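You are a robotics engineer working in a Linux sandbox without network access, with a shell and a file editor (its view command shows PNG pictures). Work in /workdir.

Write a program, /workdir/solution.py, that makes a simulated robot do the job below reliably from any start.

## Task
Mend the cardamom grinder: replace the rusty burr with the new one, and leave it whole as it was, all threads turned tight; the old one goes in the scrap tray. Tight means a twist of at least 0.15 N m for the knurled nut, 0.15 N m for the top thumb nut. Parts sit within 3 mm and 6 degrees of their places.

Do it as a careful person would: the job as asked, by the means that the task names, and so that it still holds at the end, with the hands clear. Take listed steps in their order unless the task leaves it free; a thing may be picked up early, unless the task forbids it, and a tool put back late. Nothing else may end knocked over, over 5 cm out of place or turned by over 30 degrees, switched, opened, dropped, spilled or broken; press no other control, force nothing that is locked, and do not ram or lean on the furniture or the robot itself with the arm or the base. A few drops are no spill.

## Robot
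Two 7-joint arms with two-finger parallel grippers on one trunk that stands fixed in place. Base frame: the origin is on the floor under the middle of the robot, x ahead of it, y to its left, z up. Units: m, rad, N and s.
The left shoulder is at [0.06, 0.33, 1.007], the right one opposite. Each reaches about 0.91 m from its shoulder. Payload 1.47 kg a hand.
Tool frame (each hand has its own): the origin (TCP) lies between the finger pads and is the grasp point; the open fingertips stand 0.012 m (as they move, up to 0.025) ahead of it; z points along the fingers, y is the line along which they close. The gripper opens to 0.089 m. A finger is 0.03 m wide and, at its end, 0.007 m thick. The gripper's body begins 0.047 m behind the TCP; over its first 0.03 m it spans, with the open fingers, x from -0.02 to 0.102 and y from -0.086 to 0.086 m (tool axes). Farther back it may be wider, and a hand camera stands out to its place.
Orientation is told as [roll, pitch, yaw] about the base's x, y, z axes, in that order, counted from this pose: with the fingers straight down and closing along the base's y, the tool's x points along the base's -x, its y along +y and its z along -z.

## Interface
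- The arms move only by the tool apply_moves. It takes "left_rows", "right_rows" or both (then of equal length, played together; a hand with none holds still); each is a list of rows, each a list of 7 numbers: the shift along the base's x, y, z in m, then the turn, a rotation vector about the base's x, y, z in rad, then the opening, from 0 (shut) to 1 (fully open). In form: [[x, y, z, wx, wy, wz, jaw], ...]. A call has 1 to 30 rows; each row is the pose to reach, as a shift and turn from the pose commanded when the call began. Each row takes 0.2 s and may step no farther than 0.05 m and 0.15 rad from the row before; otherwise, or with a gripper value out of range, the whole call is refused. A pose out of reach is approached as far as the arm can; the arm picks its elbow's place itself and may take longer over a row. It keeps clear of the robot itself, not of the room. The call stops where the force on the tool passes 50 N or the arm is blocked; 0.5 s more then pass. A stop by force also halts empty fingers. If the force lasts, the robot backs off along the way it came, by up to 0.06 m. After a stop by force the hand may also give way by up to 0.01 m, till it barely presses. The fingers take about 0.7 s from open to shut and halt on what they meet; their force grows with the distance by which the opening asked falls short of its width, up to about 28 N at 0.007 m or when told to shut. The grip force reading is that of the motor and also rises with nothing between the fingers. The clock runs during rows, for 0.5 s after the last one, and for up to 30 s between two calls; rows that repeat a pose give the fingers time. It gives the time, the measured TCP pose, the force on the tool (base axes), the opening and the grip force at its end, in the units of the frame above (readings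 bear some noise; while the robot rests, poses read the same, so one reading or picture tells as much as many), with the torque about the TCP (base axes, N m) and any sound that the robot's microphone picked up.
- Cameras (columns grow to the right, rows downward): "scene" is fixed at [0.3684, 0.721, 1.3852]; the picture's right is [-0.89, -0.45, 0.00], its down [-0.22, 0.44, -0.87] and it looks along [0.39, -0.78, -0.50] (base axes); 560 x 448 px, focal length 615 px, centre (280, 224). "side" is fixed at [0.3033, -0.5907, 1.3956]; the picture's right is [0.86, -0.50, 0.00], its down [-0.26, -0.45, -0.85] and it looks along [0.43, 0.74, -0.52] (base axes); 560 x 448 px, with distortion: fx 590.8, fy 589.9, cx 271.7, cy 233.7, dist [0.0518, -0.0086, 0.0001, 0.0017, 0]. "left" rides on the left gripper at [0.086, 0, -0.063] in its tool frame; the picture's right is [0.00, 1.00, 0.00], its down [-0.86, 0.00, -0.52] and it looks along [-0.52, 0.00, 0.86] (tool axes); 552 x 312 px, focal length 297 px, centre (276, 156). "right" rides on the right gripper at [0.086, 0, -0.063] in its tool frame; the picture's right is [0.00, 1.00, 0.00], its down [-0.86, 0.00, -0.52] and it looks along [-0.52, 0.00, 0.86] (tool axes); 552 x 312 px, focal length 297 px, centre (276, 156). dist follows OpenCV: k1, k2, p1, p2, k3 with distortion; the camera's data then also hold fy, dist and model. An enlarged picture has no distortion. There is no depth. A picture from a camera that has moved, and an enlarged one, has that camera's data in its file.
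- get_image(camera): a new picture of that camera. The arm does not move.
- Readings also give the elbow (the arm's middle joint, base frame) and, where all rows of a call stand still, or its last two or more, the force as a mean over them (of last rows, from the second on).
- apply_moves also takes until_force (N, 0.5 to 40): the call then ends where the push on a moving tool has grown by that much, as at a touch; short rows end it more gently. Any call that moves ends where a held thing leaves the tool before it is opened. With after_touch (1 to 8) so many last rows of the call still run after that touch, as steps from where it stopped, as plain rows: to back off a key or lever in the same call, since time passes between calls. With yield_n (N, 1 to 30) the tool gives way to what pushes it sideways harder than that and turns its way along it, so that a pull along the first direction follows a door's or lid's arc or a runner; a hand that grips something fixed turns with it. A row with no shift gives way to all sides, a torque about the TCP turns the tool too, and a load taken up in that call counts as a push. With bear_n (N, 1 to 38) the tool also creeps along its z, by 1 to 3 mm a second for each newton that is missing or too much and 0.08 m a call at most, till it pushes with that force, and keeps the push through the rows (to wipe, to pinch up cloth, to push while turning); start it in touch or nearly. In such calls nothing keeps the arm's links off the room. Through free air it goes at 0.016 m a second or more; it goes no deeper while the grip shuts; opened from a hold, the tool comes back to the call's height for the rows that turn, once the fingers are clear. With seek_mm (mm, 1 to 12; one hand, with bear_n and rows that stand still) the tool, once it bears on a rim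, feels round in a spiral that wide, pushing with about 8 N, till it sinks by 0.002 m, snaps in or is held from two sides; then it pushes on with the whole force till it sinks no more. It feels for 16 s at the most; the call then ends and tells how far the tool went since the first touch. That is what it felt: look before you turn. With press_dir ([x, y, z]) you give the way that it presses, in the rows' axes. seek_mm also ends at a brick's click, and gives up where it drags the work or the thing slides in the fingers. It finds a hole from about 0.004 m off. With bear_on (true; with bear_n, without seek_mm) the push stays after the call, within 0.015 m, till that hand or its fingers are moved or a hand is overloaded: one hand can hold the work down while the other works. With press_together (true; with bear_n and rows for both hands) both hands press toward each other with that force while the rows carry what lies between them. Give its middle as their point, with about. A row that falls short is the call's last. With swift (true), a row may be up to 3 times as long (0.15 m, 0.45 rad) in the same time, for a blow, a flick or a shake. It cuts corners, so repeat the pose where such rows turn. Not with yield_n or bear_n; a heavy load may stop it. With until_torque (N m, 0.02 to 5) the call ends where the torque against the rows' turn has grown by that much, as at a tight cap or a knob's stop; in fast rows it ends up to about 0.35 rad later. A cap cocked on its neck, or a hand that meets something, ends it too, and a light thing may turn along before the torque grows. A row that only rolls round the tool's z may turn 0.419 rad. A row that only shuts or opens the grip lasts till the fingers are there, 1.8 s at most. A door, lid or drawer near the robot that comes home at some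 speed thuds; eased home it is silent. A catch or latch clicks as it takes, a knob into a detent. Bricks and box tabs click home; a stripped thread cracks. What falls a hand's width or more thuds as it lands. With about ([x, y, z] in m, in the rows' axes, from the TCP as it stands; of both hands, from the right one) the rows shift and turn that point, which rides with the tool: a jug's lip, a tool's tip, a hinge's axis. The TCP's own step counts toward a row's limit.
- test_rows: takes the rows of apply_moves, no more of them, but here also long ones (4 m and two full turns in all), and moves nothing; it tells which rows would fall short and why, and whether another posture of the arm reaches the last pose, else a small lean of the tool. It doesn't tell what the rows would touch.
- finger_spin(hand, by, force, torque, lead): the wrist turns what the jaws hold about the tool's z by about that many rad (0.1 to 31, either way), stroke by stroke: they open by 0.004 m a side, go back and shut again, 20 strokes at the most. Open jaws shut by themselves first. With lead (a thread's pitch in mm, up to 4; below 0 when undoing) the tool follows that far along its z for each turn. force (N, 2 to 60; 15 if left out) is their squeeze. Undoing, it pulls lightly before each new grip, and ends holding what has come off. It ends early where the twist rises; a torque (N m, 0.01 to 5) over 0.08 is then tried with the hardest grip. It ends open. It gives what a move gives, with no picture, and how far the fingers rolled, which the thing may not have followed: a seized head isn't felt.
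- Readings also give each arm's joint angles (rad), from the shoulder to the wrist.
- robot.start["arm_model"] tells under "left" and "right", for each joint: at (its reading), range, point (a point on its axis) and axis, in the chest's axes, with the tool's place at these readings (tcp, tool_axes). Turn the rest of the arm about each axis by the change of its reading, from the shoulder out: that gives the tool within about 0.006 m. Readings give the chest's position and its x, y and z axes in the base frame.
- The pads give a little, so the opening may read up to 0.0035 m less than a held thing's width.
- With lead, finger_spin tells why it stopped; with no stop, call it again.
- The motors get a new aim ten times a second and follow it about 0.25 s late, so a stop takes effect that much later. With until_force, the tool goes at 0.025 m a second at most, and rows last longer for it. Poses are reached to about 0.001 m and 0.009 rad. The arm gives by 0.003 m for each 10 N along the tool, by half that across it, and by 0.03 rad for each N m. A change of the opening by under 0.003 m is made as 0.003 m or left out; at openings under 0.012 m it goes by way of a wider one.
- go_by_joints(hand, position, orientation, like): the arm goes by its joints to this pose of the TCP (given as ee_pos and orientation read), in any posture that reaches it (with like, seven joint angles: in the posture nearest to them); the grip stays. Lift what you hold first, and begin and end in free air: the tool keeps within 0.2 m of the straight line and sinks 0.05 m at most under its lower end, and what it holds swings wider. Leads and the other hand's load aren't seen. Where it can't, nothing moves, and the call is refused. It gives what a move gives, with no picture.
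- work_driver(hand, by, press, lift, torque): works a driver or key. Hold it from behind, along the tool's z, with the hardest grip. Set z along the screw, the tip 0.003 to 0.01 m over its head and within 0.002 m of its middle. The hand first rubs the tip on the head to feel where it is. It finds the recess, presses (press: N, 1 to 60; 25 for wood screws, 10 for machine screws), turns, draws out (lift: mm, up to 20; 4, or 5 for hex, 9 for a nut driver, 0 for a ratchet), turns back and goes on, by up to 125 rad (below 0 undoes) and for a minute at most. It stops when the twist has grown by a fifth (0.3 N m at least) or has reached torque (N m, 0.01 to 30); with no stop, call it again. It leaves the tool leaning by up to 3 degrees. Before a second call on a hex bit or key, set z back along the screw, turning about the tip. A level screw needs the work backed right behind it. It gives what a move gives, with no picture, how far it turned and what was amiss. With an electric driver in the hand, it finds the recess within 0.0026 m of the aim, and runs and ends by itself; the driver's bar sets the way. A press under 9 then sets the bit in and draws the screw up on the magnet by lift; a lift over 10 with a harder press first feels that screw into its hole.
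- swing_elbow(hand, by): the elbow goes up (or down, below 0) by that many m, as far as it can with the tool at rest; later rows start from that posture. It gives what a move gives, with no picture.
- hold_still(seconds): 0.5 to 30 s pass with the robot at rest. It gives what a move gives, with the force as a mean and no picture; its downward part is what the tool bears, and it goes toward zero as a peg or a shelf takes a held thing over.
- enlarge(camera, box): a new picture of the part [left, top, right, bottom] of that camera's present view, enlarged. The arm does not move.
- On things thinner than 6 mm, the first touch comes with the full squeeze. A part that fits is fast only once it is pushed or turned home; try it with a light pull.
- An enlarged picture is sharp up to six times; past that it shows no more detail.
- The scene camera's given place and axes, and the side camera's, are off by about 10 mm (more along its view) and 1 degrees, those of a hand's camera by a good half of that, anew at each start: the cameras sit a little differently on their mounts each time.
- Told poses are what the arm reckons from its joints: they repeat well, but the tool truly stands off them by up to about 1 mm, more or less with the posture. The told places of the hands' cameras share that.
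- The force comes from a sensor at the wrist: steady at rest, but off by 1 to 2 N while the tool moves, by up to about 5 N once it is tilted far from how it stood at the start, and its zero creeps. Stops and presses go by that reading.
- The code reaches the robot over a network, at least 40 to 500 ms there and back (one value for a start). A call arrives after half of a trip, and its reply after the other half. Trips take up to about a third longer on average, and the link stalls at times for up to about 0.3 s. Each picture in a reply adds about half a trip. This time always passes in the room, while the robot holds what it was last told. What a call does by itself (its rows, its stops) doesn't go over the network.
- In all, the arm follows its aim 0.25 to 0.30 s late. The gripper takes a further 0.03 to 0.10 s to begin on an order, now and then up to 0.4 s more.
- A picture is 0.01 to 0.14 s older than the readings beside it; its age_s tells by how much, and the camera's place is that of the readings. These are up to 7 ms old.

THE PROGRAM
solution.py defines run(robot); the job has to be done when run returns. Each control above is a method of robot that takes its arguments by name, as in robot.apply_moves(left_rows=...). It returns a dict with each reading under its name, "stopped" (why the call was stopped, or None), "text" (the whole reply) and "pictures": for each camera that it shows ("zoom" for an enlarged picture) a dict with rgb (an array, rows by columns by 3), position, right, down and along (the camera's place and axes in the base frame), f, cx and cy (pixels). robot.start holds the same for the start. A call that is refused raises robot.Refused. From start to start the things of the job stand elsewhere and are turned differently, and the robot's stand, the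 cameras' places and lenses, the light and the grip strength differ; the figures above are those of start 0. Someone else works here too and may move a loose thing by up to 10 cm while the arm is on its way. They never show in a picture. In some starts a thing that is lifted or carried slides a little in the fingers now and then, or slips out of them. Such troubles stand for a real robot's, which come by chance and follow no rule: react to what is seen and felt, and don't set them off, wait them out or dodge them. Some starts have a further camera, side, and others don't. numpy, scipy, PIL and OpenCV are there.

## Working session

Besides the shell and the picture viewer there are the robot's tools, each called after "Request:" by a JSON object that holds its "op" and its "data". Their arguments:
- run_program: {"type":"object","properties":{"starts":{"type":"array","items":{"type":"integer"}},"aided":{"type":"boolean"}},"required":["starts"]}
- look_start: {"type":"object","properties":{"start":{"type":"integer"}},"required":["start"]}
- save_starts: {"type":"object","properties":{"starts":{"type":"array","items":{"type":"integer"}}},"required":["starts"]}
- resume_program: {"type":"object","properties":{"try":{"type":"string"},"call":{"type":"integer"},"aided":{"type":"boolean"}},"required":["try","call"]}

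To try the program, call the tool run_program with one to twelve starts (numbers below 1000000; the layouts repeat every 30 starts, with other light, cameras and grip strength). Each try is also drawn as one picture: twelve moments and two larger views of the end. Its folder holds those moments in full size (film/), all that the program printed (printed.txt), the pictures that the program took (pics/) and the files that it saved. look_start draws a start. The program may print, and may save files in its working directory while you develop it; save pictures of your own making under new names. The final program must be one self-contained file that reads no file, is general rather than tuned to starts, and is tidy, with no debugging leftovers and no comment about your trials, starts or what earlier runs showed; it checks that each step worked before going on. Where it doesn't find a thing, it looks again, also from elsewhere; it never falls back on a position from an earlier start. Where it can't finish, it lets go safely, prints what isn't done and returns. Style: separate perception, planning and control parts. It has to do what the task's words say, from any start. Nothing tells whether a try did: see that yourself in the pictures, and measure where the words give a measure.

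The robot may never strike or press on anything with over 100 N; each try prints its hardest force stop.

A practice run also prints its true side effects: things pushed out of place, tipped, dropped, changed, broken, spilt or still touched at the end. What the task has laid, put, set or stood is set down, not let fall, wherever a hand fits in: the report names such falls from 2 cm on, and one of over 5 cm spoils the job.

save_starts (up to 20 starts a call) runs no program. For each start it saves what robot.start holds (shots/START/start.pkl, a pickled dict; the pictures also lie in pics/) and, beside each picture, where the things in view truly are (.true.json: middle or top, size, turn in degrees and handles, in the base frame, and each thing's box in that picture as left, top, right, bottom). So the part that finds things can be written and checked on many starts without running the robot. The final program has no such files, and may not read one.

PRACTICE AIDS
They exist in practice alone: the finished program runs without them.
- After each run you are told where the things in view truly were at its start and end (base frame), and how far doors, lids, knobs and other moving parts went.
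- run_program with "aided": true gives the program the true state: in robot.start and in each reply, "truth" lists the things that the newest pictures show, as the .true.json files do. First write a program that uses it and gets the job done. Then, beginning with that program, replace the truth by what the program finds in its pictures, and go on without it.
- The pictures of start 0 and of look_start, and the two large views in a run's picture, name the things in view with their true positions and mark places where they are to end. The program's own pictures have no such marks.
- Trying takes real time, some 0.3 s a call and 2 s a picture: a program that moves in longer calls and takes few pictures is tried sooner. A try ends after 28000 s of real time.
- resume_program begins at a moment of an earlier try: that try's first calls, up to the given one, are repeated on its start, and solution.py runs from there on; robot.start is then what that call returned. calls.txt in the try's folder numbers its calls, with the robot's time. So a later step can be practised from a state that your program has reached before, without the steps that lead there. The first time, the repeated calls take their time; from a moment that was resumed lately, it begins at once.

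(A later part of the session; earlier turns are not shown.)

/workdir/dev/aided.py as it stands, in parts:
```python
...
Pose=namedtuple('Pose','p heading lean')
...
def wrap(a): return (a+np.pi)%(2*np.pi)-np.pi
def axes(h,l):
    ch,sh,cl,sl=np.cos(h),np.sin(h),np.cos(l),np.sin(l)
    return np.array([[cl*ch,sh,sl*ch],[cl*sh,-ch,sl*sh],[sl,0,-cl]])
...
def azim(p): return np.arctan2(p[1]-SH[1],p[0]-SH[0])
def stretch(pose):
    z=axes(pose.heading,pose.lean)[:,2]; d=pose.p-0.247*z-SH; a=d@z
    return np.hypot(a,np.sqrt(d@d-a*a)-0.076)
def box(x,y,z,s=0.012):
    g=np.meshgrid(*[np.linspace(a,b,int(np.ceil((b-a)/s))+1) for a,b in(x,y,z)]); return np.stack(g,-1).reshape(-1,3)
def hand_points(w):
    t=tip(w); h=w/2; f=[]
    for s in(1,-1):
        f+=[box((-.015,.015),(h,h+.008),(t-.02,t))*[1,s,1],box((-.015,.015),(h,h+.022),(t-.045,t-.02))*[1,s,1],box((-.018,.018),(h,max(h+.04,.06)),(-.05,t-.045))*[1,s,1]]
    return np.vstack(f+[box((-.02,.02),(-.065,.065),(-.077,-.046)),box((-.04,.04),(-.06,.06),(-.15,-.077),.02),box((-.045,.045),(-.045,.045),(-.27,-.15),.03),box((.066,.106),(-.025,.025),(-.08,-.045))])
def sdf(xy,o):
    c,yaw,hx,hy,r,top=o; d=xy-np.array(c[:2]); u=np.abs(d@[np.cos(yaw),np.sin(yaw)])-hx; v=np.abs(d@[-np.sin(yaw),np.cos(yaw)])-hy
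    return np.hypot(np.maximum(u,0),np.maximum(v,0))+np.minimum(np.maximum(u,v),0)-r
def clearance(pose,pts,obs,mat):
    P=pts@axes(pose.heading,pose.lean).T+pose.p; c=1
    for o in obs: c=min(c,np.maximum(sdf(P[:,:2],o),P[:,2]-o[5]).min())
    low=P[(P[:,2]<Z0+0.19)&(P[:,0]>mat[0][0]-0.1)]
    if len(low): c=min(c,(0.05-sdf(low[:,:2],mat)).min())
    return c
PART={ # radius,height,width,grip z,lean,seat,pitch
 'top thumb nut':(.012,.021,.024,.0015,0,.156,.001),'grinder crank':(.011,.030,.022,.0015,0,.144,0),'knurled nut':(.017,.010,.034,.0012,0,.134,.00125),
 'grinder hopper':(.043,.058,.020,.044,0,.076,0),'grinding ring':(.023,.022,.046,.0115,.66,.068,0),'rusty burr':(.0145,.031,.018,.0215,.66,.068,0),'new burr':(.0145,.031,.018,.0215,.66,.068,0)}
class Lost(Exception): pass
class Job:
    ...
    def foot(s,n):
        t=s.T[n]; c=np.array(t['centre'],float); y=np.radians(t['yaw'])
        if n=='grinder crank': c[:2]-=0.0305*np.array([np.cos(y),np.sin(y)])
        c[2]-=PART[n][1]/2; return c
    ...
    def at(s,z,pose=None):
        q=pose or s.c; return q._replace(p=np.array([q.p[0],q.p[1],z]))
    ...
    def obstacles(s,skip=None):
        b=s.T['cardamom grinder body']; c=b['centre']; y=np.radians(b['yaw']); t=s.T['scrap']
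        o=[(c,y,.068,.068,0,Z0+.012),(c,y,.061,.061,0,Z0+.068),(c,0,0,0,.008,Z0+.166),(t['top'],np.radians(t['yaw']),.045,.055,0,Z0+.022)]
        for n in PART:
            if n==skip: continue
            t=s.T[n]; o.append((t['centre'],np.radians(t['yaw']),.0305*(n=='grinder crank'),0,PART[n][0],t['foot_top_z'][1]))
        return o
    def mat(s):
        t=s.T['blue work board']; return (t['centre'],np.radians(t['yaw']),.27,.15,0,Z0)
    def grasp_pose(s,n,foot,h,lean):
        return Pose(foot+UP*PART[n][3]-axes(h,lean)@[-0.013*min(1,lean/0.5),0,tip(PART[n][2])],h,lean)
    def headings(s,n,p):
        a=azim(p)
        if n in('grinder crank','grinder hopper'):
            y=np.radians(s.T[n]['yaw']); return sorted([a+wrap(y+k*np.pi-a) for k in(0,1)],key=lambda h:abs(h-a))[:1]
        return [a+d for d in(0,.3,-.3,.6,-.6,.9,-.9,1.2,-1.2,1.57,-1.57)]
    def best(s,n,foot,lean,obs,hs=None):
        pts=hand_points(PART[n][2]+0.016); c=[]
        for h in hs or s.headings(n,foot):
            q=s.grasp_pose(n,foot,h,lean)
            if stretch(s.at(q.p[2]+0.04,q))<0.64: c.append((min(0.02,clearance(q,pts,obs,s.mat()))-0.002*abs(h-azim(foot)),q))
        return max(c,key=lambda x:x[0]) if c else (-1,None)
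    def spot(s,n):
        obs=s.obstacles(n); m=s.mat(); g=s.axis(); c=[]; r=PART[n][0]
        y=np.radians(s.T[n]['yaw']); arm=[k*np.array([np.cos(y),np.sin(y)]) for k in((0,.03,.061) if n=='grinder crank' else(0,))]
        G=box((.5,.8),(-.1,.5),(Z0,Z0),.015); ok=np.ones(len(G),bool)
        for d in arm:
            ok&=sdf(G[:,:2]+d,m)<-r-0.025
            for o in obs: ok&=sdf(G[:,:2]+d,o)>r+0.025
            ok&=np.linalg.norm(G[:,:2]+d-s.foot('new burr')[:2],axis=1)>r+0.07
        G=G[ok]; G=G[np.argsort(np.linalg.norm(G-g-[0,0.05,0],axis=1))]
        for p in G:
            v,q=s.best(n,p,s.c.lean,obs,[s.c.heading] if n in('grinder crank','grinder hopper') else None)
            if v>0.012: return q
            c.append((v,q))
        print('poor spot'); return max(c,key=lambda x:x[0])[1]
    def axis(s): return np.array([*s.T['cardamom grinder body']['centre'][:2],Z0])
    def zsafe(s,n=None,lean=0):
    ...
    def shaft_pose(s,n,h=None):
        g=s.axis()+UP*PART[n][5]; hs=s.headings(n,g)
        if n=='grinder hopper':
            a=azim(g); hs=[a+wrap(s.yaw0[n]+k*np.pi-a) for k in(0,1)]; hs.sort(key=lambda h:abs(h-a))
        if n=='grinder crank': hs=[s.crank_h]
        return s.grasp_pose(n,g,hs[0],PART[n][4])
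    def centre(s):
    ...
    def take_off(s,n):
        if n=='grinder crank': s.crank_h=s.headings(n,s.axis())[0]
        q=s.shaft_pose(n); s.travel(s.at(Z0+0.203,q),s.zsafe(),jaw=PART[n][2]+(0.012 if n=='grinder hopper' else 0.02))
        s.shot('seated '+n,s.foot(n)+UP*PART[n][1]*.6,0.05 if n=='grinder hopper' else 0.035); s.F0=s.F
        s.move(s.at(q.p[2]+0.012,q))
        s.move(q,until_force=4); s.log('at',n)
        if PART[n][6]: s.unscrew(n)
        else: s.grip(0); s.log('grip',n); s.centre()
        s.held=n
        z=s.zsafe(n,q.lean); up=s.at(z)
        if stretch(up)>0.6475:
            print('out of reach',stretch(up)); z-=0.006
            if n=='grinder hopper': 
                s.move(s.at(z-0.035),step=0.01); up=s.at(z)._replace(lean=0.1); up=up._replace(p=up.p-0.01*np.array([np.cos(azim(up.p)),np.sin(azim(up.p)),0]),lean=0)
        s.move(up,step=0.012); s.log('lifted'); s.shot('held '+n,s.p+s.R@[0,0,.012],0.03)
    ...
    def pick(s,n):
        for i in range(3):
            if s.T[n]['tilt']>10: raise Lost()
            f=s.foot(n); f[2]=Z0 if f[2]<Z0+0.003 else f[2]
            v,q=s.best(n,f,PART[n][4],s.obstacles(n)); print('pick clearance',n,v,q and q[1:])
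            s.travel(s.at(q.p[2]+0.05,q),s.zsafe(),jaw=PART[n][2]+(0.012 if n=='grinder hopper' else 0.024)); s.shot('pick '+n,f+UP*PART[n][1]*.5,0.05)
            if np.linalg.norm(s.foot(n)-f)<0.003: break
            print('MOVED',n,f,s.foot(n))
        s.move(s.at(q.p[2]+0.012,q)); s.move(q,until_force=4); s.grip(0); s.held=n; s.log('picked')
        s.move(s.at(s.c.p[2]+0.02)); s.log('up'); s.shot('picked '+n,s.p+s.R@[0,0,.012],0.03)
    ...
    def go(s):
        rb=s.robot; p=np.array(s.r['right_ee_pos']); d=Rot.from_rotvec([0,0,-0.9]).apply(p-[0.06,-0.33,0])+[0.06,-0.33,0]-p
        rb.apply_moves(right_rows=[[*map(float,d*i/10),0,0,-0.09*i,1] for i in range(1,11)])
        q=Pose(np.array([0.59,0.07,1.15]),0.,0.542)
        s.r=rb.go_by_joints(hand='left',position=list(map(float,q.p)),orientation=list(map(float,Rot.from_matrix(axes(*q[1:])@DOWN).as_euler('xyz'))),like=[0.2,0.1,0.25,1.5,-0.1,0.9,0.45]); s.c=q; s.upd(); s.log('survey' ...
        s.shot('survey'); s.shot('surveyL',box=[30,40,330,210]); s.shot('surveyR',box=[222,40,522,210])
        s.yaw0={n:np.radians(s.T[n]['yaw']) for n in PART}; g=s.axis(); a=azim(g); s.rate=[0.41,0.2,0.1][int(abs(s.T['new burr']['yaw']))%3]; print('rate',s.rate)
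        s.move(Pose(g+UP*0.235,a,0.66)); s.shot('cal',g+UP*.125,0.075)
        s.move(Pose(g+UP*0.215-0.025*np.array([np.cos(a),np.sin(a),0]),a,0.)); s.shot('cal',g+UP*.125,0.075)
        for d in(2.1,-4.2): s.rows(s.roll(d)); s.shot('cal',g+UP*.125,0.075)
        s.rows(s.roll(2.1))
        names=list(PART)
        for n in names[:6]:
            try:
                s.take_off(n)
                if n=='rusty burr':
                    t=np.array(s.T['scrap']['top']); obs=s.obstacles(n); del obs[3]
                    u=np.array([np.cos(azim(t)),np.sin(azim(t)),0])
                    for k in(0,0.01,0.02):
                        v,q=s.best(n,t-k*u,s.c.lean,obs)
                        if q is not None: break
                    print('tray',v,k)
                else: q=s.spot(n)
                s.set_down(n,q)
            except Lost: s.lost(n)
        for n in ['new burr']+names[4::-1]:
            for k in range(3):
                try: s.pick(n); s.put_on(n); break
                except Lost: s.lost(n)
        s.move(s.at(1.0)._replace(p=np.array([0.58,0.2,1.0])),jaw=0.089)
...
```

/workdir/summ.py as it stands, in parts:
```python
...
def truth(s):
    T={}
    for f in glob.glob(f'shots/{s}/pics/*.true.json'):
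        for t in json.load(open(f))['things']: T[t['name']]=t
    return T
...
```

```bash
cd /workdir; for d in runs/009*; do echo $d; grep -e LOST -e FELL -e MOVED -e STOPPED -e rate -e poor -e clearance -e real -e Error -e reach $d/log.txt | cut -c1-260; done
```

```text
runs/009_start1
rate 0.2
poor spot
    print('poor spot'); return max(c,key=lambda x:x[0])[1]
ValueError: max() iterable argument is empty
real 633.2054734230042
runs/009_start23
rate 0.1
poor spot
    print('poor spot'); return max(c,key=lambda x:x[0])[1]
ValueError: max() iterable argument is empty
real 615.7164566516876
runs/009_start5
rate 0.41
out of reach 0.6559447323237105
poor spot
AttributeError: 'NoneType' object has no attribute 'p'
real 643.6806082725525
```

```bash
cd /workdir; cut -c1-200 runs/009_start5/log.txt | grep -v -e undo | head -34 | sed 's/ B\[.*//'; python3 - <<'E'
import pickle,numpy as np
np.set_printoptions(suppress=True,linewidth=200)
for r in pickle.load(open('/workdir/runs/009_start5/rec.pkl','rb'))[2:12]:
    p=r['pic']; print(r['tag'],np.round((p['position']-r['p'])@r['R']*1000,2),np.round(p['along']@r['R'],4),np.round(p['right']@r['R'],4),p['f'])
E
```

```text
survey   t=7.4 p=[0.5903 0.0704 1.1496] e=[ 0.3  0.4 -0.4] q7=0.656 F=[ 0.1 -0.3  0. ] Mz=0.01 w=0.0889 
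[0.614, 0.031, -0.072, 1.67, -0.323, 0.991, 0.656]
rate 0.41
at       t=23.7 p=[0.7136 0.0996 0.9194] e=[-0.4  0.6 -0. ] q7=0.01 F=[0.  0.1 0.2] Mz=0.0 w=0.0441 top thumb nut [0.714, 0.099, 0.903] y-75.0 t0 rel [ 0.6  0.4 16.4]
grip     t=27.0 p=[0.7141 0.0985 0.9198] e=[ 0.1 -0.5  0.4] q7=-2.738 F=[-0.1 -0.7  0.3] Mz=-0.05 w=0.0236 top thumb nut [0.714, 0.099, 0.903] y-75.0 t0 rel [ 0.2  0.5 16.8]
pull     t=81.8 p=[0.7142 0.0991 0.9288] e=[0.2 0.1 0.5] q7=2.855 F=[ 0.2 -0.3 -0.7] Mz=-0.01 w=0.0236 top thumb nut [0.714, 0.099, 0.911] y51.0 t0 rel [ 0.1 -0.2 17.8]
lifted   t=82.7 p=[0.7139 0.0995 0.9383] e=[-0.1  0.5 -0.1] q7=2.862 F=[ 0.4  0.  -0.6] Mz=-0.01 w=0.0236 top thumb nut [0.714, 0.099, 0.921] y51.0 t0 rel [-0.4 -0.4 17.3]
above    t=87.5 p=[0.6571 0.2144 0.7709] e=[-0.  -0.6 -0.5] q7=1.435 F=[ 0.1  0.2 -0.7] Mz=-0.01 w=0.0236 top thumb nut [0.657, 0.214, 0.753] y-19.0 t0 rel [-0.4  0.  17.9]
down     t=88.8 p=[0.6569 0.2149 0.7654] e=[-0.2 -0.1  0. ] q7=1.433 F=[-0.3  0.3  0.5] Mz=-0.01 w=0.0236 top thumb nut [0.657, 0.215, 0.747] y-19.0 t0 rel [ 0.1  0.1 18.4]
parked   t=91.0 p=[0.6569 0.2148 0.8157] e=[-0.2 -0.2  0.3] q7=1.449 F=[ 0.5 -0.1  0.1] Mz=-0.02 w=0.038 top thumb nut [0.657, 0.215, 0.747] y-19.0 t0 rel [ 0.2  0.1 68.7]
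at       t=100.7 p=[0.7136 0.0991 0.908 ] e=[-0.4  0.1  0.5] q7=-1.398 F=[-0.1  0.1  0.5] Mz=-0.02 w=0.0422 grinder crank [0.706, 0.068, 0.894] y-104.0 t7 rel [32.  -0.1 13.9]
grip     t=102.4 p=[0.7138 0.0989 0.9069] e=[-0.2 -0.1 -0.6] q7=-1.398 F=[ 1.1 -0.5  0.4] Mz=-0.01 w=0.022 grinder crank [0.706, 0.068, 0.894] y-104.0 t6 rel [31.9  0.1 12.8]
lifted   t=103.7 p=[0.7134 0.0989 0.9379] e=[-0.6 -0.1 -0.6] q7=-1.408 F=[-0.1 -0.1 -0.5] Mz=-0.01 w=0.022 grinder crank [0.706, 0.068, 0.925] y-104.0 t6 rel [31.8 -0.3 12.8]
above    t=106.8 p=[0.5858 0.1996 0.7717] e=[ 0.1 -0.4  0.2] q7=-1.438 F=[ 0.1 -0.5  0.1] Mz=-0.01 w=0.022 grinder crank [0.578, 0.169, 0.759] y-104.0 t6 rel [31.6  0.2 12.6]
down     t=108.3 p=[0.5862 0.1995 0.7619] e=[ 0.5 -0.5  0. ] q7=-1.433 F=[-0.1 -0.2  0.6] Mz=-0.02 w=0.022 grinder crank [0.579, 0.17, 0.753] y-105.0 t1 rel [30.4 -0.1  8.8]
parked   t=110.5 p=[0.5861 0.1999 0.8122] e=[ 0.4 -0.1  0.3] q7=-1.457 F=[ 0.   0.  -0.1] Mz=-0.01 w=0.0361 grinder crank [0.579, 0.17, 0.752] y-105.0 t0 rel [30.7 -0.3 60.2]
at       t=117.8 p=[0.7144 0.0986 0.8976] e=[ 0.4 -0.4  1. ] q7=0.024 F=[ 0.4 -0.1  0.3] Mz=-0.01 w=0.054 knurled nut [0.714, 0.099, 0.876] y-75.0 t0 rel [-0.5 -0.2 21.6]
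grip     t=121.6 p=[0.7143 0.0986 0.8976] e=[ 0.3 -0.4  1. ] q7=-2.726 F=[-0.3  1.2  0.9] Mz=-0.11 w=0.0319 knurled nut [0.714, 0.099, 0.876] y-75.0 t0 rel [ 0.4  0.4 21.6]
pull     t=179.7 p=[0.7142 0.0989 0.907 ] e=[ 0.2 -0.1 -0.1] q7=2.847 F=[ 0.1  0.  -0.6] Mz=-0.03 w=0.0334 knurled nut [0.714, 0.099, 0.886] y51.0 t0 rel [ 0.3 -0.  21. ]
lifted   t=181.0 p=[0.714  0.1002 0.9369] e=[ 0.   1.2 -0.7] q7=2.859 F=[ 0.   0.3 -0.5] Mz=-0.02 w=0.0334 knurled nut [0.714, 0.1, 0.916] y51.0 t0 rel [-0.  -0.2 20.9]
above    t=190.8 p=[0.5712 0.0801 0.7697] e=[-0.2  0.1 -0.9] q7=-1.398 F=[ 0.3  0.3 -0.6] Mz=-0.03 w=0.0334 knurled nut [0.571, 0.08, 0.749] y145.0 t0 rel [ 0.2  0.2 20.7]
down     t=192.2 p=[0.5718 0.0802 0.7626] e=[ 0.4  0.2 -0. ] q7=-1.395 F=[0.2 0.2 0.4] Mz=-0.02 w=0.0334 knurled nut [0.572, 0.08, 0.742] y144.0 t0 rel [ 0.1 -0.2 20.6]
parked   t=194.4 p=[0.5713 0.0809 0.8122] e=[-0.1  0.9 -0.4] q7=-1.419 F=[ 0.1  0.2 -0.2] Mz=-0.03 w=0.0475 knurled nut [0.572, 0.08, 0.742] y144.0 t0 rel [ 0.5 -1.  70.2]
at       t=200.3 p=[0.714  0.1    0.8823] e=[0.  1.  0.3] q7=-0.906 F=[-0.1  0.3  0.1] Mz=-0.02 w=0.0315 grinder hopper [0.714, 0.099, 0.842] y-75.0 t0 rel [ 1.   0.1 40.3]
grip     t=201.4 p=[0.714  0.0999 0.8821] e=[0.  0.9 0.1] q7=-0.906 F=[0.4 0.1 0.3] Mz=-0.03 w=0.0201 grinder hopper [0.714, 0.099, 0.842] y-75.0 t0 rel [ 0.9  0.  40.1]
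out of reach 0.6559447323237105
lifted   t=205.0 p=[0.7047 0.103  0.9752] e=[0.1 0.7 0.2] q7=-0.923 F=[ 0.3  0.1 -1.2] Mz=-0.02 w=0.0201 grinder hopper [0.705, 0.102, 0.935] y-75.0 t0 rel [ 1.  -0.2 40.2]
poor spot
Traceback (most recent call last):
  File "solution.py", line 253, in run
    try: j.go()
         ~~~~^^
  File "solution.py", line 239, in go
    s.set_down(n,q)
surveyR [ 86.25  -0.42 -62.39] [-0.5168 -0.0004  0.8561] [-0.0013  1.     -0.0004] 544.5
cal [ 86.05  -0.54 -61.92] [-0.5166 -0.0004  0.8562] [0.0001 1.     0.0005] 430.5
cal [ 86.53  -0.51 -62.57] [-0.5168  0.      0.8561] [-0.0014  1.     -0.0009] 337.7
cal [ 86.46   0.68 -62.56] [-0.5176 -0.0015  0.8556] [-0.0025  1.      0.0003] 379.1
cal [ 84.87  -0.21 -62.53] [-0.5179  0.0008  0.8555] [ 0.0006  1.     -0.0006] 377.8
seated top thumb nut [ 86.52  -0.44 -63.4 ] [-0.5154 -0.0019  0.8569] [-0.0024  1.      0.0008] 568.6
held top thumb nut [ 86.19   0.37 -63.73] [-0.5197 -0.0017  0.8544] [-0.0017  1.      0.001 ] 564.4
parked top thumb nut [ 86.78   0.43 -62.5 ] [-0.5171 -0.      0.8559] [-0.0007  0.9999 -0.0004] 489.7
seated grinder crank [ 85.66  -0.51 -62.37] [-0.5158 -0.0007  0.8566] [-0.001   0.9999  0.0003] 599.9
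held grinder crank [ 85.61  -0.53 -62.67] [-0.5166 -0.0018  0.8562] [-0.0019  1.      0.001 ] 564.4
```

```bash
cd /workdir; python3 - <<'E'
s=open('dev/aided.py').read()
a=s.index("    def spot(s,n):"); b=s.index("    def axis(s)")
s=s[:a]+'''    def plan_spots(s):
        m=s.mat(); g=s.axis(); base=s.obstacles(); G0=box((.5,.8),(-.2,.5),(Z0,Z0),.012); nb=s.foot('new burr')
        v,q=s.best('new burr',nb,.66,s.obstacles('new burr')); keep=hand_points(.04)@axes(*q[1:]).T+q.p
        for gap in(0.03,0.022,0.015,0.01):
            obs=list(base); out={}; poses=[]
            for n in('grinder hopper','grinder crank','grinding ring','knurled nut','top thumb nut'):
                r=PART[n][0]; lean=s.lean(n); pts=hand_points(PART[n][2]+0.016); ok=sdf(G0[:,:2],m)<-r-gap
                for o in obs: ok&=sdf(G0[:,:2],o)>r+gap
                G=G0[ok]; G=G[np.argsort(np.linalg.norm(G-g-[0,0.05,0],axis=1))]
                for p in G:
                    for d in(0,.5,-.5,1,-1,1.57,-1.57):
                        h=azim(p)+d; q=s.grasp_pose(n,p,h,lean); u=np.array([np.cos(h),np.sin(h),0]); L=.0305*(n=='grinder crank'); me=(p+L*u,h,L,0,r,Z0+PART[n][1])
                        if stretch(s.at(q.p[2]+0.05,q))>0.642: continue
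                        if L and(sdf((p+2*L*u)[None,:2],m)[0]>-r-gap or min(sdf(np.array([p+L*u,p+2*L*u])[:,:2],o).min() for o in obs)<r+gap): continue
                        if any(np.maximum(sdf(P[:,:2],me),P[:,2]-me[5]).min()<0.01 for P in poses+[keep]): continue
                        if clearance(q,pts,obs,m)>0.01: break
                    else: continue
                    out[n]=q; obs.append(me); poses.append(pts@axes(*q[1:]).T+q.p); break
                else: break
            else: print('gap',gap,'burr clearance',v); return out
    def lean(s,n): return 0.2*(stretch(Pose(s.axis()+UP*0.243,0,0))>0.644) if n=='grinder hopper' else PART[n][4]
'''+s[b:]
s=s.replace("hs[0],PART[n][4])","hs[0],s.lean(n))").replace("s.best(n,f,PART[n][4]","s.best(n,f,s.lean(n)")
s=s.replace("else: q=s.spot(n)","else: q=spots[n]").replace("        names=list(PART)\n","        names=list(PART); spots=s.plan_spots()\n")
s=s.replace(".020,.044,0",".020,.040,0")
s=s.replace("if n=='grinder crank': s.crank_h=s.headings(n,s.axis())[0]","if n=='grinder crank': s.crank_h=s.headings(n,s.axis())[0]")
s=s.replace("""            y=np.radians(s.T[n]['yaw']); return""","""            y=np.radians(s.T[n]['yaw'])
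            if n=='grinder crank': return [a+wrap(y-a)]
            return""")
open('dev/aided.py','w').write(s)
E
cat > dev/t_plan.py <<'E'
import sys,time; sys.path[:0]=['/workdir','/workdir/dev']
from aided import *; from summ import truth
import json,glob
class R: pass
for i,m in {0:([0.705,0.061,0.731],-92),1:([0.702,0.053,0.731],-90),5:([0.664,0.018,0.731],-93),23:([0.659,0.101,0.731],-88)}.items():
    T=truth(i); T['blue work board']=dict(name='blue work board',centre=m[0],yaw=m[1]); r=R(); r.start=dict(truth=list(T.values())); j=Job(r); t=time.time()
    o=j.plan_spots(); print(i,time.time()-t,o and {k[-6:]:(np.round(v.p[:2],2).tolist(),round(float(v.heading),1)) for k,v in o.items()})
E
python3 dev/t_plan.py
```

```text
gap 0.022 burr clearance 0.0188
0 0.17748713493347168 {'hopper': ([0.79, 0.26], -0.1), ' crank': ([0.65, 0.26], 0.4), 'g ring': ([0.62, 0.19], -0.2), 'ed nut': ([0.65, 0.05], -2.0), 'mb nut': ([0.6, 0.27], -0.1)}
gap 0.03 burr clearance -0.01540862690645069
1 0.02984905242919922 {'hopper': ([0.63, 0.24], -0.2), ' crank': ([0.74, 0.18], 0.3), 'g ring': ([0.74, 0.26], -0.1), 'ed nut': ([0.6, -0.03], -1.6), 'mb nut': ([0.62, -0.09], -0.2)}
gap 0.03 burr clearance 0.02
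5 0.05135822296142578 {'hopper': ([0.6, 0.22], -0.2), ' crank': ([0.7, 0.24], -0.1), 'g ring': ([0.58, 0.12], 0.6), 'ed nut': ([0.58, 0.05], -1.0), 'mb nut': ([0.67, -0.03], -1.5)}
gap 0.03 burr clearance 0.01608790255960132
23 0.05964493751525879 {'hopper': ([0.58, 0.26], -0.1), ' crank': ([0.7, 0.24], 0.4), 'g ring': ([0.67, 0.31], 0.5), 'ed nut': ([0.73, 0.17], 0.3), 'mb nut': ([0.75, 0.32], -1.0)}
```

```bash
cd /workdir; python3 - <<'E'
import pickle,numpy as np,sys
sys.path.insert(0,'dev'); from aided import axes,Rot
np.set_printoptions(suppress=True,linewidth=200,precision=2)
for s in(1,5,23):
  A=[];B=[];C=[];D=[];E=[]
  m=pickle.load(open(f'shots/{s}/start.pkl','rb'))['arm_model']['left']
  for r in pickle.load(open(f'/workdir/runs/009_start{s}/rec.pkl','rb'))[2:]:
    p=r['pic']; Rc=axes(*r['cmd'][1:]); mt=np.array([.086,0,-.063])
    A.append((p['position']-r['p']-r['R']@mt)*1000); B.append((p['position']-r['cmd'][0]-Rc@mt)*1000); C.append((r['p']-r['cmd'][0])*1000)
    Cm=np.stack([p['right'],p['down'],p['along']],1); M=np.array([[0,1,0],[-.856,0,-.517],[-.517,0,.856]]).T
    D.append(Rot.from_matrix(Cm@(Rc@M).T).as_rotvec()*1000); E.append(Rot.from_matrix(Cm@(r['R']@M).T).as_rotvec()*1000)
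  print(s,'cam-read',np.std(A,0),'cam-cmd',np.mean(B,0),np.std(B,0),'read-cmd',np.mean(C,0),np.std(C,0),'| rot cam-cmd',np.std(D,0),'cam-read',np.std(E,0))
E
cp dev/aided.py solution.py; (for i in $(seq 6); do sleep 60; top -bn1 | head -12 | tail -6; done > top.txt 2>&1 &)
```

```text
1 cam-read [0.3  0.23 0.33] cam-cmd [-0.06 -0.86 -1.07] [0.53 0.43 0.46] read-cmd [ 0.01  0.08 -0.41] [0.31 0.38 0.35] | rot cam-cmd [1.93 3.   2.33] cam-read [0.97 0.61 0.95]
5 cam-read [0.23 0.27 0.5 ] cam-cmd [ 0.64  0.63 -0.61] [0.44 0.39 0.51] read-cmd [-0.    0.24 -0.09] [0.33 0.44 0.38] | rot cam-cmd [1.56 2.32 2.21] cam-read [0.88 0.96 0.9 ]
23 cam-read [0.33 0.43 0.28] cam-cmd [ 0.39  0.86 -0.74] [0.39 0.39 0.29] read-cmd [-0.21 -0.05 -0.04] [0.39 0.41 0.25] | rot cam-cmd [1.67 1.4  2.16] cam-read [0.69 0.82 1.29]
```

Request:
{"op": "run_program", "data": {"starts": [0,23,12], "aided": true}}

```text
start 0: the program ran to its end; ended at 480 s after 266 calls; force stops 0; side effects: cm crank on the floor; picture: runs/010_start0/film.png
truly, at the start (base frame, m): cardamom grinder body middle [0.728, 0.136, 0.82], turned -128.0 degrees; new burr middle [0.618, -0.098, 0.752], turned 57.0 degrees; grinding ring middle [0.728, 0.136, 0.816], turned -128.0 degrees; grinder hopper middle [0.728, 0.136, 0.842], turned -128.0 degrees; grinder crank middle [0.7, 0.125, 0.896], turned -158.0 degrees; knurled nut middle [0.728, 0.136, 0.876], turned -128.0 degrees; top thumb nut middle [0.728, 0.136, 0.903], turned -128.0 degrees; rusty burr middle [0.728, 0.136, 0.82], turned -128.0 degrees; scrap top [0.726, -0.079, 0.741], turned -114.0 degrees
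truly, at the end (base frame, m): cardamom grinder body middle [0.728, 0.136, 0.82], turned -128.0 degrees; new burr middle [0.728, 0.136, 0.82], turned 50.0 degrees; grinding ring middle [0.728, 0.136, 0.816], turned -76.0 degrees; grinder hopper middle [0.728, 0.135, 0.842], turned -129.0 degrees; grinder crank middle [0.803, 0.04, 0.01], turned 17.0 degrees; knurled nut middle [0.728, 0.136, 0.876], turned 180.0 degrees; top thumb nut middle [0.627, 0.281, 0.747], turned 144.0 degrees; rusty burr middle [0.726, -0.079, 0.756], turned -143.0 degrees; scrap top [0.726, -0.079, 0.741], turned -114.0 degrees; small tea glass middle [0.61, 0.405, 0.764], turned -90.0 degrees; blue work board middle [0.705, 0.061, 0.731], turned -92.0 degrees; small tea glass middle [0.7, 0.405, 0.764], turned -90.0 degrees; dry tag middle [0.61, -0.418, 0.767], turned 0.0 degrees; clean tag middle [0.61, -0.458, 0.767], turned 0.0 degrees; carrier stem middle [0.795, 0.4, 0.82], turned -90.0 degrees; small tea glass middle [0.61, 0.49, 0.764], turned -90.0 degrees

start 23: the program ran to its end; ended at 95 s after 42 calls; force stops 0; side effects: none; picture: runs/010_start23/film.png
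truly, at the start (base frame, m): cardamom grinder body middle [0.62, 0.125, 0.82], turned -76.0 degrees; new burr middle [0.605, -0.011, 0.752], turned -50.0 degrees; grinding ring middle [0.62, 0.125, 0.816], turned -76.0 degrees; grinder hopper middle [0.62, 0.125, 0.842], turned -76.0 degrees; grinder crank middle [0.612, 0.096, 0.896], turned -106.0 degrees; knurled nut middle [0.62, 0.125, 0.876], turned -76.0 degrees; top thumb nut middle [0.62, 0.125, 0.903], turned -76.0 degrees; rusty burr middle [0.62, 0.125, 0.82], turned -76.0 degrees; scrap top [0.711, -0.03, 0.741], turned -109.0 degrees; small tea glass middle [0.56, 0.455, 0.764], turned -90.0 degrees
truly, at the end (base frame, m): cardamom grinder body middle [0.62, 0.125, 0.82], turned -76.0 degrees; new burr middle [0.605, -0.011, 0.752], turned -50.0 degrees; grinding ring middle [0.62, 0.125, 0.816], turned -76.0 degrees; grinder hopper middle [0.62, 0.125, 0.842], turned -76.0 degrees; grinder crank middle [0.612, 0.095, 0.894], turned -105.0 degrees; knurled nut middle [0.62, 0.125, 0.876], turned -76.0 degrees; top thumb nut middle [0.703, 0.408, 0.737], turned -9.0 degrees; rusty burr middle [0.62, 0.125, 0.82], turned -76.0 degrees; scrap top [0.711, -0.03, 0.741], turned -109.0 degrees; clean tag middle [0.56, -0.408, 0.767], turned 0.0 degrees; dry tag middle [0.56, -0.368, 0.767], turned 0.0 degrees; tag block middle [0.56, -0.388, 0.735], turned -90.0 degrees; carrier stem middle [0.745, 0.45, 0.82], turned -90.0 degrees; small tea glass middle [0.56, 0.455, 0.764], turned -90.0 degrees; small tea glass middle [0.65, 0.455, 0.764], turned -90.0 degrees

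start 12: the program ran to its end; ended at 501 s after 268 calls; force stops 0; side effects: none; picture: runs/010_start12/film.png
truly, at the start (base frame, m): cardamom grinder body middle [0.692, 0.173, 0.82], turned -62.0 degrees; new burr middle [0.746, 0.028, 0.752], turned 100.0 degrees; grinding ring middle [0.692, 0.173, 0.816], turned -62.0 degrees; grinder hopper middle [0.692, 0.173, 0.842], turned -62.0 degrees; grinder crank middle [0.691, 0.143, 0.896], turned -92.0 degrees; knurled nut middle [0.692, 0.173, 0.876], turned -62.0 degrees; top thumb nut middle [0.692, 0.173, 0.903], turned -62.0 degrees; rusty burr middle [0.692, 0.173, 0.82], turned -62.0 degrees; scrap top [0.707, -0.074, 0.741], turned 23.0 degrees
truly, at the end (base frame, m): cardamom grinder body middle [0.692, 0.173, 0.82], turned -62.0 degrees; new burr middle [0.692, 0.173, 0.82], turned 42.0 degrees; grinding ring middle [0.692, 0.173, 0.816], turned -85.0 degrees; grinder hopper middle [0.692, 0.173, 0.842], turned -62.0 degrees; grinder crank middle [0.687, 0.143, 0.896], turned -100.0 degrees; knurled nut middle [0.692, 0.173, 0.876], turned -43.0 degrees; top thumb nut middle [0.692, 0.173, 0.903], turned -103.0 degrees; rusty burr middle [0.707, -0.074, 0.756], turned -80.0 degrees; scrap top [0.707, -0.074, 0.741], turned 23.0 degrees; blue work board middle [0.726, 0.099, 0.731], turned -90.0 degrees; small tea glass middle [0.61, 0.455, 0.764], turned -90.0 degrees; small tea glass middle [0.7, 0.455, 0.764], turned -90.0 degrees; clean tag middle [0.61, -0.408, 0.767], turned 0.0 degrees; carrier stem middle [0.795, 0.45, 0.82], turned -90.0 degrees; dry tag middle [0.61, -0.368, 0.767], turned 0.0 degrees; scrap tray middle [0.707, -0.074, 0.748], turned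 23.0 degrees
```

```bash
cd /workdir; tail -6 top.txt; for d in runs/010*; do echo $d; grep -e LOST -e FELL -e MOVED -e STOPPED -e rate -e poor -e clearance -e real -e Error -e reach $d/log.txt | cut -c1-260; done
```

```text
  PID USER      PR  NI    VIRT    RES    SHR S  %CPU  %MEM     TIME+ COMMAND
    1 root      10 -10   68064  15004   9968 S   0.0   0.4   0:04.36 process_a+
    2 root      20   0       0      0      0 S   0.0   0.0   0:00.00 kthreadd
    3 root      20   0       0      0      0 S   0.0   0.0   0:00.00 pool_work+
    4 root       0 -20       0      0      0 I   0.0   0.0   0:00.00 kworker/R+
    5 root       0 -20       0      0      0 I   0.0   0.0   0:00.00 kworker/R+
runs/010_start0
rate 0.41
gap 0.022 burr clearance 0.0188
pick clearance new burr 0.0188 (np.float64(-0.05430842407950165), 0.66)
pick clearance grinding ring 0.014375466202339229 (np.float64(-1.1404086907866675), 0.66)
pick clearance grinder hopper 0.014226242527310097 (np.float64(-0.06981317007977364), np.float64(0.2))
pick clearance knurled nut 0.01686 (np.float64(-2.0144849993746883), 0)
pick clearance grinder crank 0.00919179839993074 (np.float64(0.4014257279586958), 0)
pick clearance top thumb nut 0.019742478187524597 (np.float64(-0.10257985241829466), 0)
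LOST     t=446.4 p=[0.5835 0.2786 0.7828] e=[-20.5   4.6  -0.6] q7=0.033 F=[-0.4  0.7  0.2] Mz=-0.02 w=0.0 top thumb nut [0.611, 0.276, 0.747] y-170.0 t0 rel [27.6 -0.  35.9] B[0.728, 0.136]-128.0 
FELL {'name': 'top thumb nut', 'centre': [0.611, 0.276, 0.747], 'size': [0.024, 0.024, 0.021], 'yaw': -170.0, 'tilt': 0, 'foot_top_z': [0.737, 0.758]}
pick clearance top thumb nut 0.01946108638684442 (np.float64(-0.09769166009920775), 0)
LOST     t=459.5 p=[0.5909 0.28   0.7831] e=[-20.1   4.   -0.3] q7=0.035 F=[-0.3  0.3  0.1] Mz=-0.02 w=0.0 top thumb nut [0.619, 0.279, 0.747] y155.0 t0 rel [27.9 -1.5 36.2] B[0.728, 0.136]-128.0 
FELL {'name': 'top thumb nut', 'centre': [0.619, 0.279, 0.747], 'size': [0.024, 0.024, 0.021], 'yaw': 155.0, 'tilt': 0, 'foot_top_z': [0.737, 0.758]}
pick clearance top thumb nut 0.02 (np.float64(-0.09098246783471733), 0)
LOST     t=472.5 p=[0.5996 0.2834 0.7827] e=[-19.4   4.4  -0.7] q7=0.028 F=[-0.1  0.6  0. ] Mz=-0.02 w=0.0 top thumb nut [0.627, 0.281, 0.747] y144.0 t0 rel [27.4  0.1 35.8] B[0.728, 0.136]-128.0 
FELL {'name': 'top thumb nut', 'centre': [0.627, 0.281, 0.747], 'size': [0.024, 0.024, 0.021], 'yaw': 144.0, 'tilt': 0, 'foot_top_z': [0.737, 0.758]}
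real 1476.953730583191
runs/010_start12
rate 0.2
gap 0.015 burr clearance 0.0176
pick clearance new burr 0.0176 (np.float64(0.7852977365939411), 0.66)
pick clearance grinding ring 0.017191535341160424 (np.float64(0.4849507934406659), 0.66)
pick clearance grinder hopper 0.017699221504870494 (np.float64(-0.06981317007977303), np.float64(0.0))
MOVED grinder hopper [0.65  0.297 0.737] [0.679 0.307 0.737]
pick clearance grinder hopper 0.01766175276972693 (np.float64(-0.06981317007977339), np.float64(0.0))
pick clearance knurled nut 0.011016080725971624 (np.float64(-0.9283083821465515), 0)
pick clearance grinder crank 0.012833825659682902 (np.float64(0.3839724354387525), 0)
pick clearance top thumb nut 0.0176 (np.float64(-1.6472017234307905), 0)
real 1730.4114508628845
runs/010_start23
rate 0.1
gap 0.03 burr clearance 0.01608790255960132
LOST     t=88.7 p=[0.7144 0.2638 0.9376] e=[ 0.2  0.3 -0.8] q7=0.147 F=[ 0.   0.  -0.1] Mz=0.0 w=0.0 top thumb nut [0.703, 0.4, 0.744] y13.0 t95 rel [  -1.5 -136.7  193.6] B[0.62, 0.125]-76.0 ['heard: thud', 'stopped in row 20 (left hand): the held thing left 
FELL {'name': 'top thumb nut', 'centre': [0.703, 0.408, 0.737], 'size': [0.024, 0.024, 0.021], 'yaw': -9.0, 'tilt': 87, 'foot_top_z': [0.72, 0.753]}
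real 307.8278977870941
```

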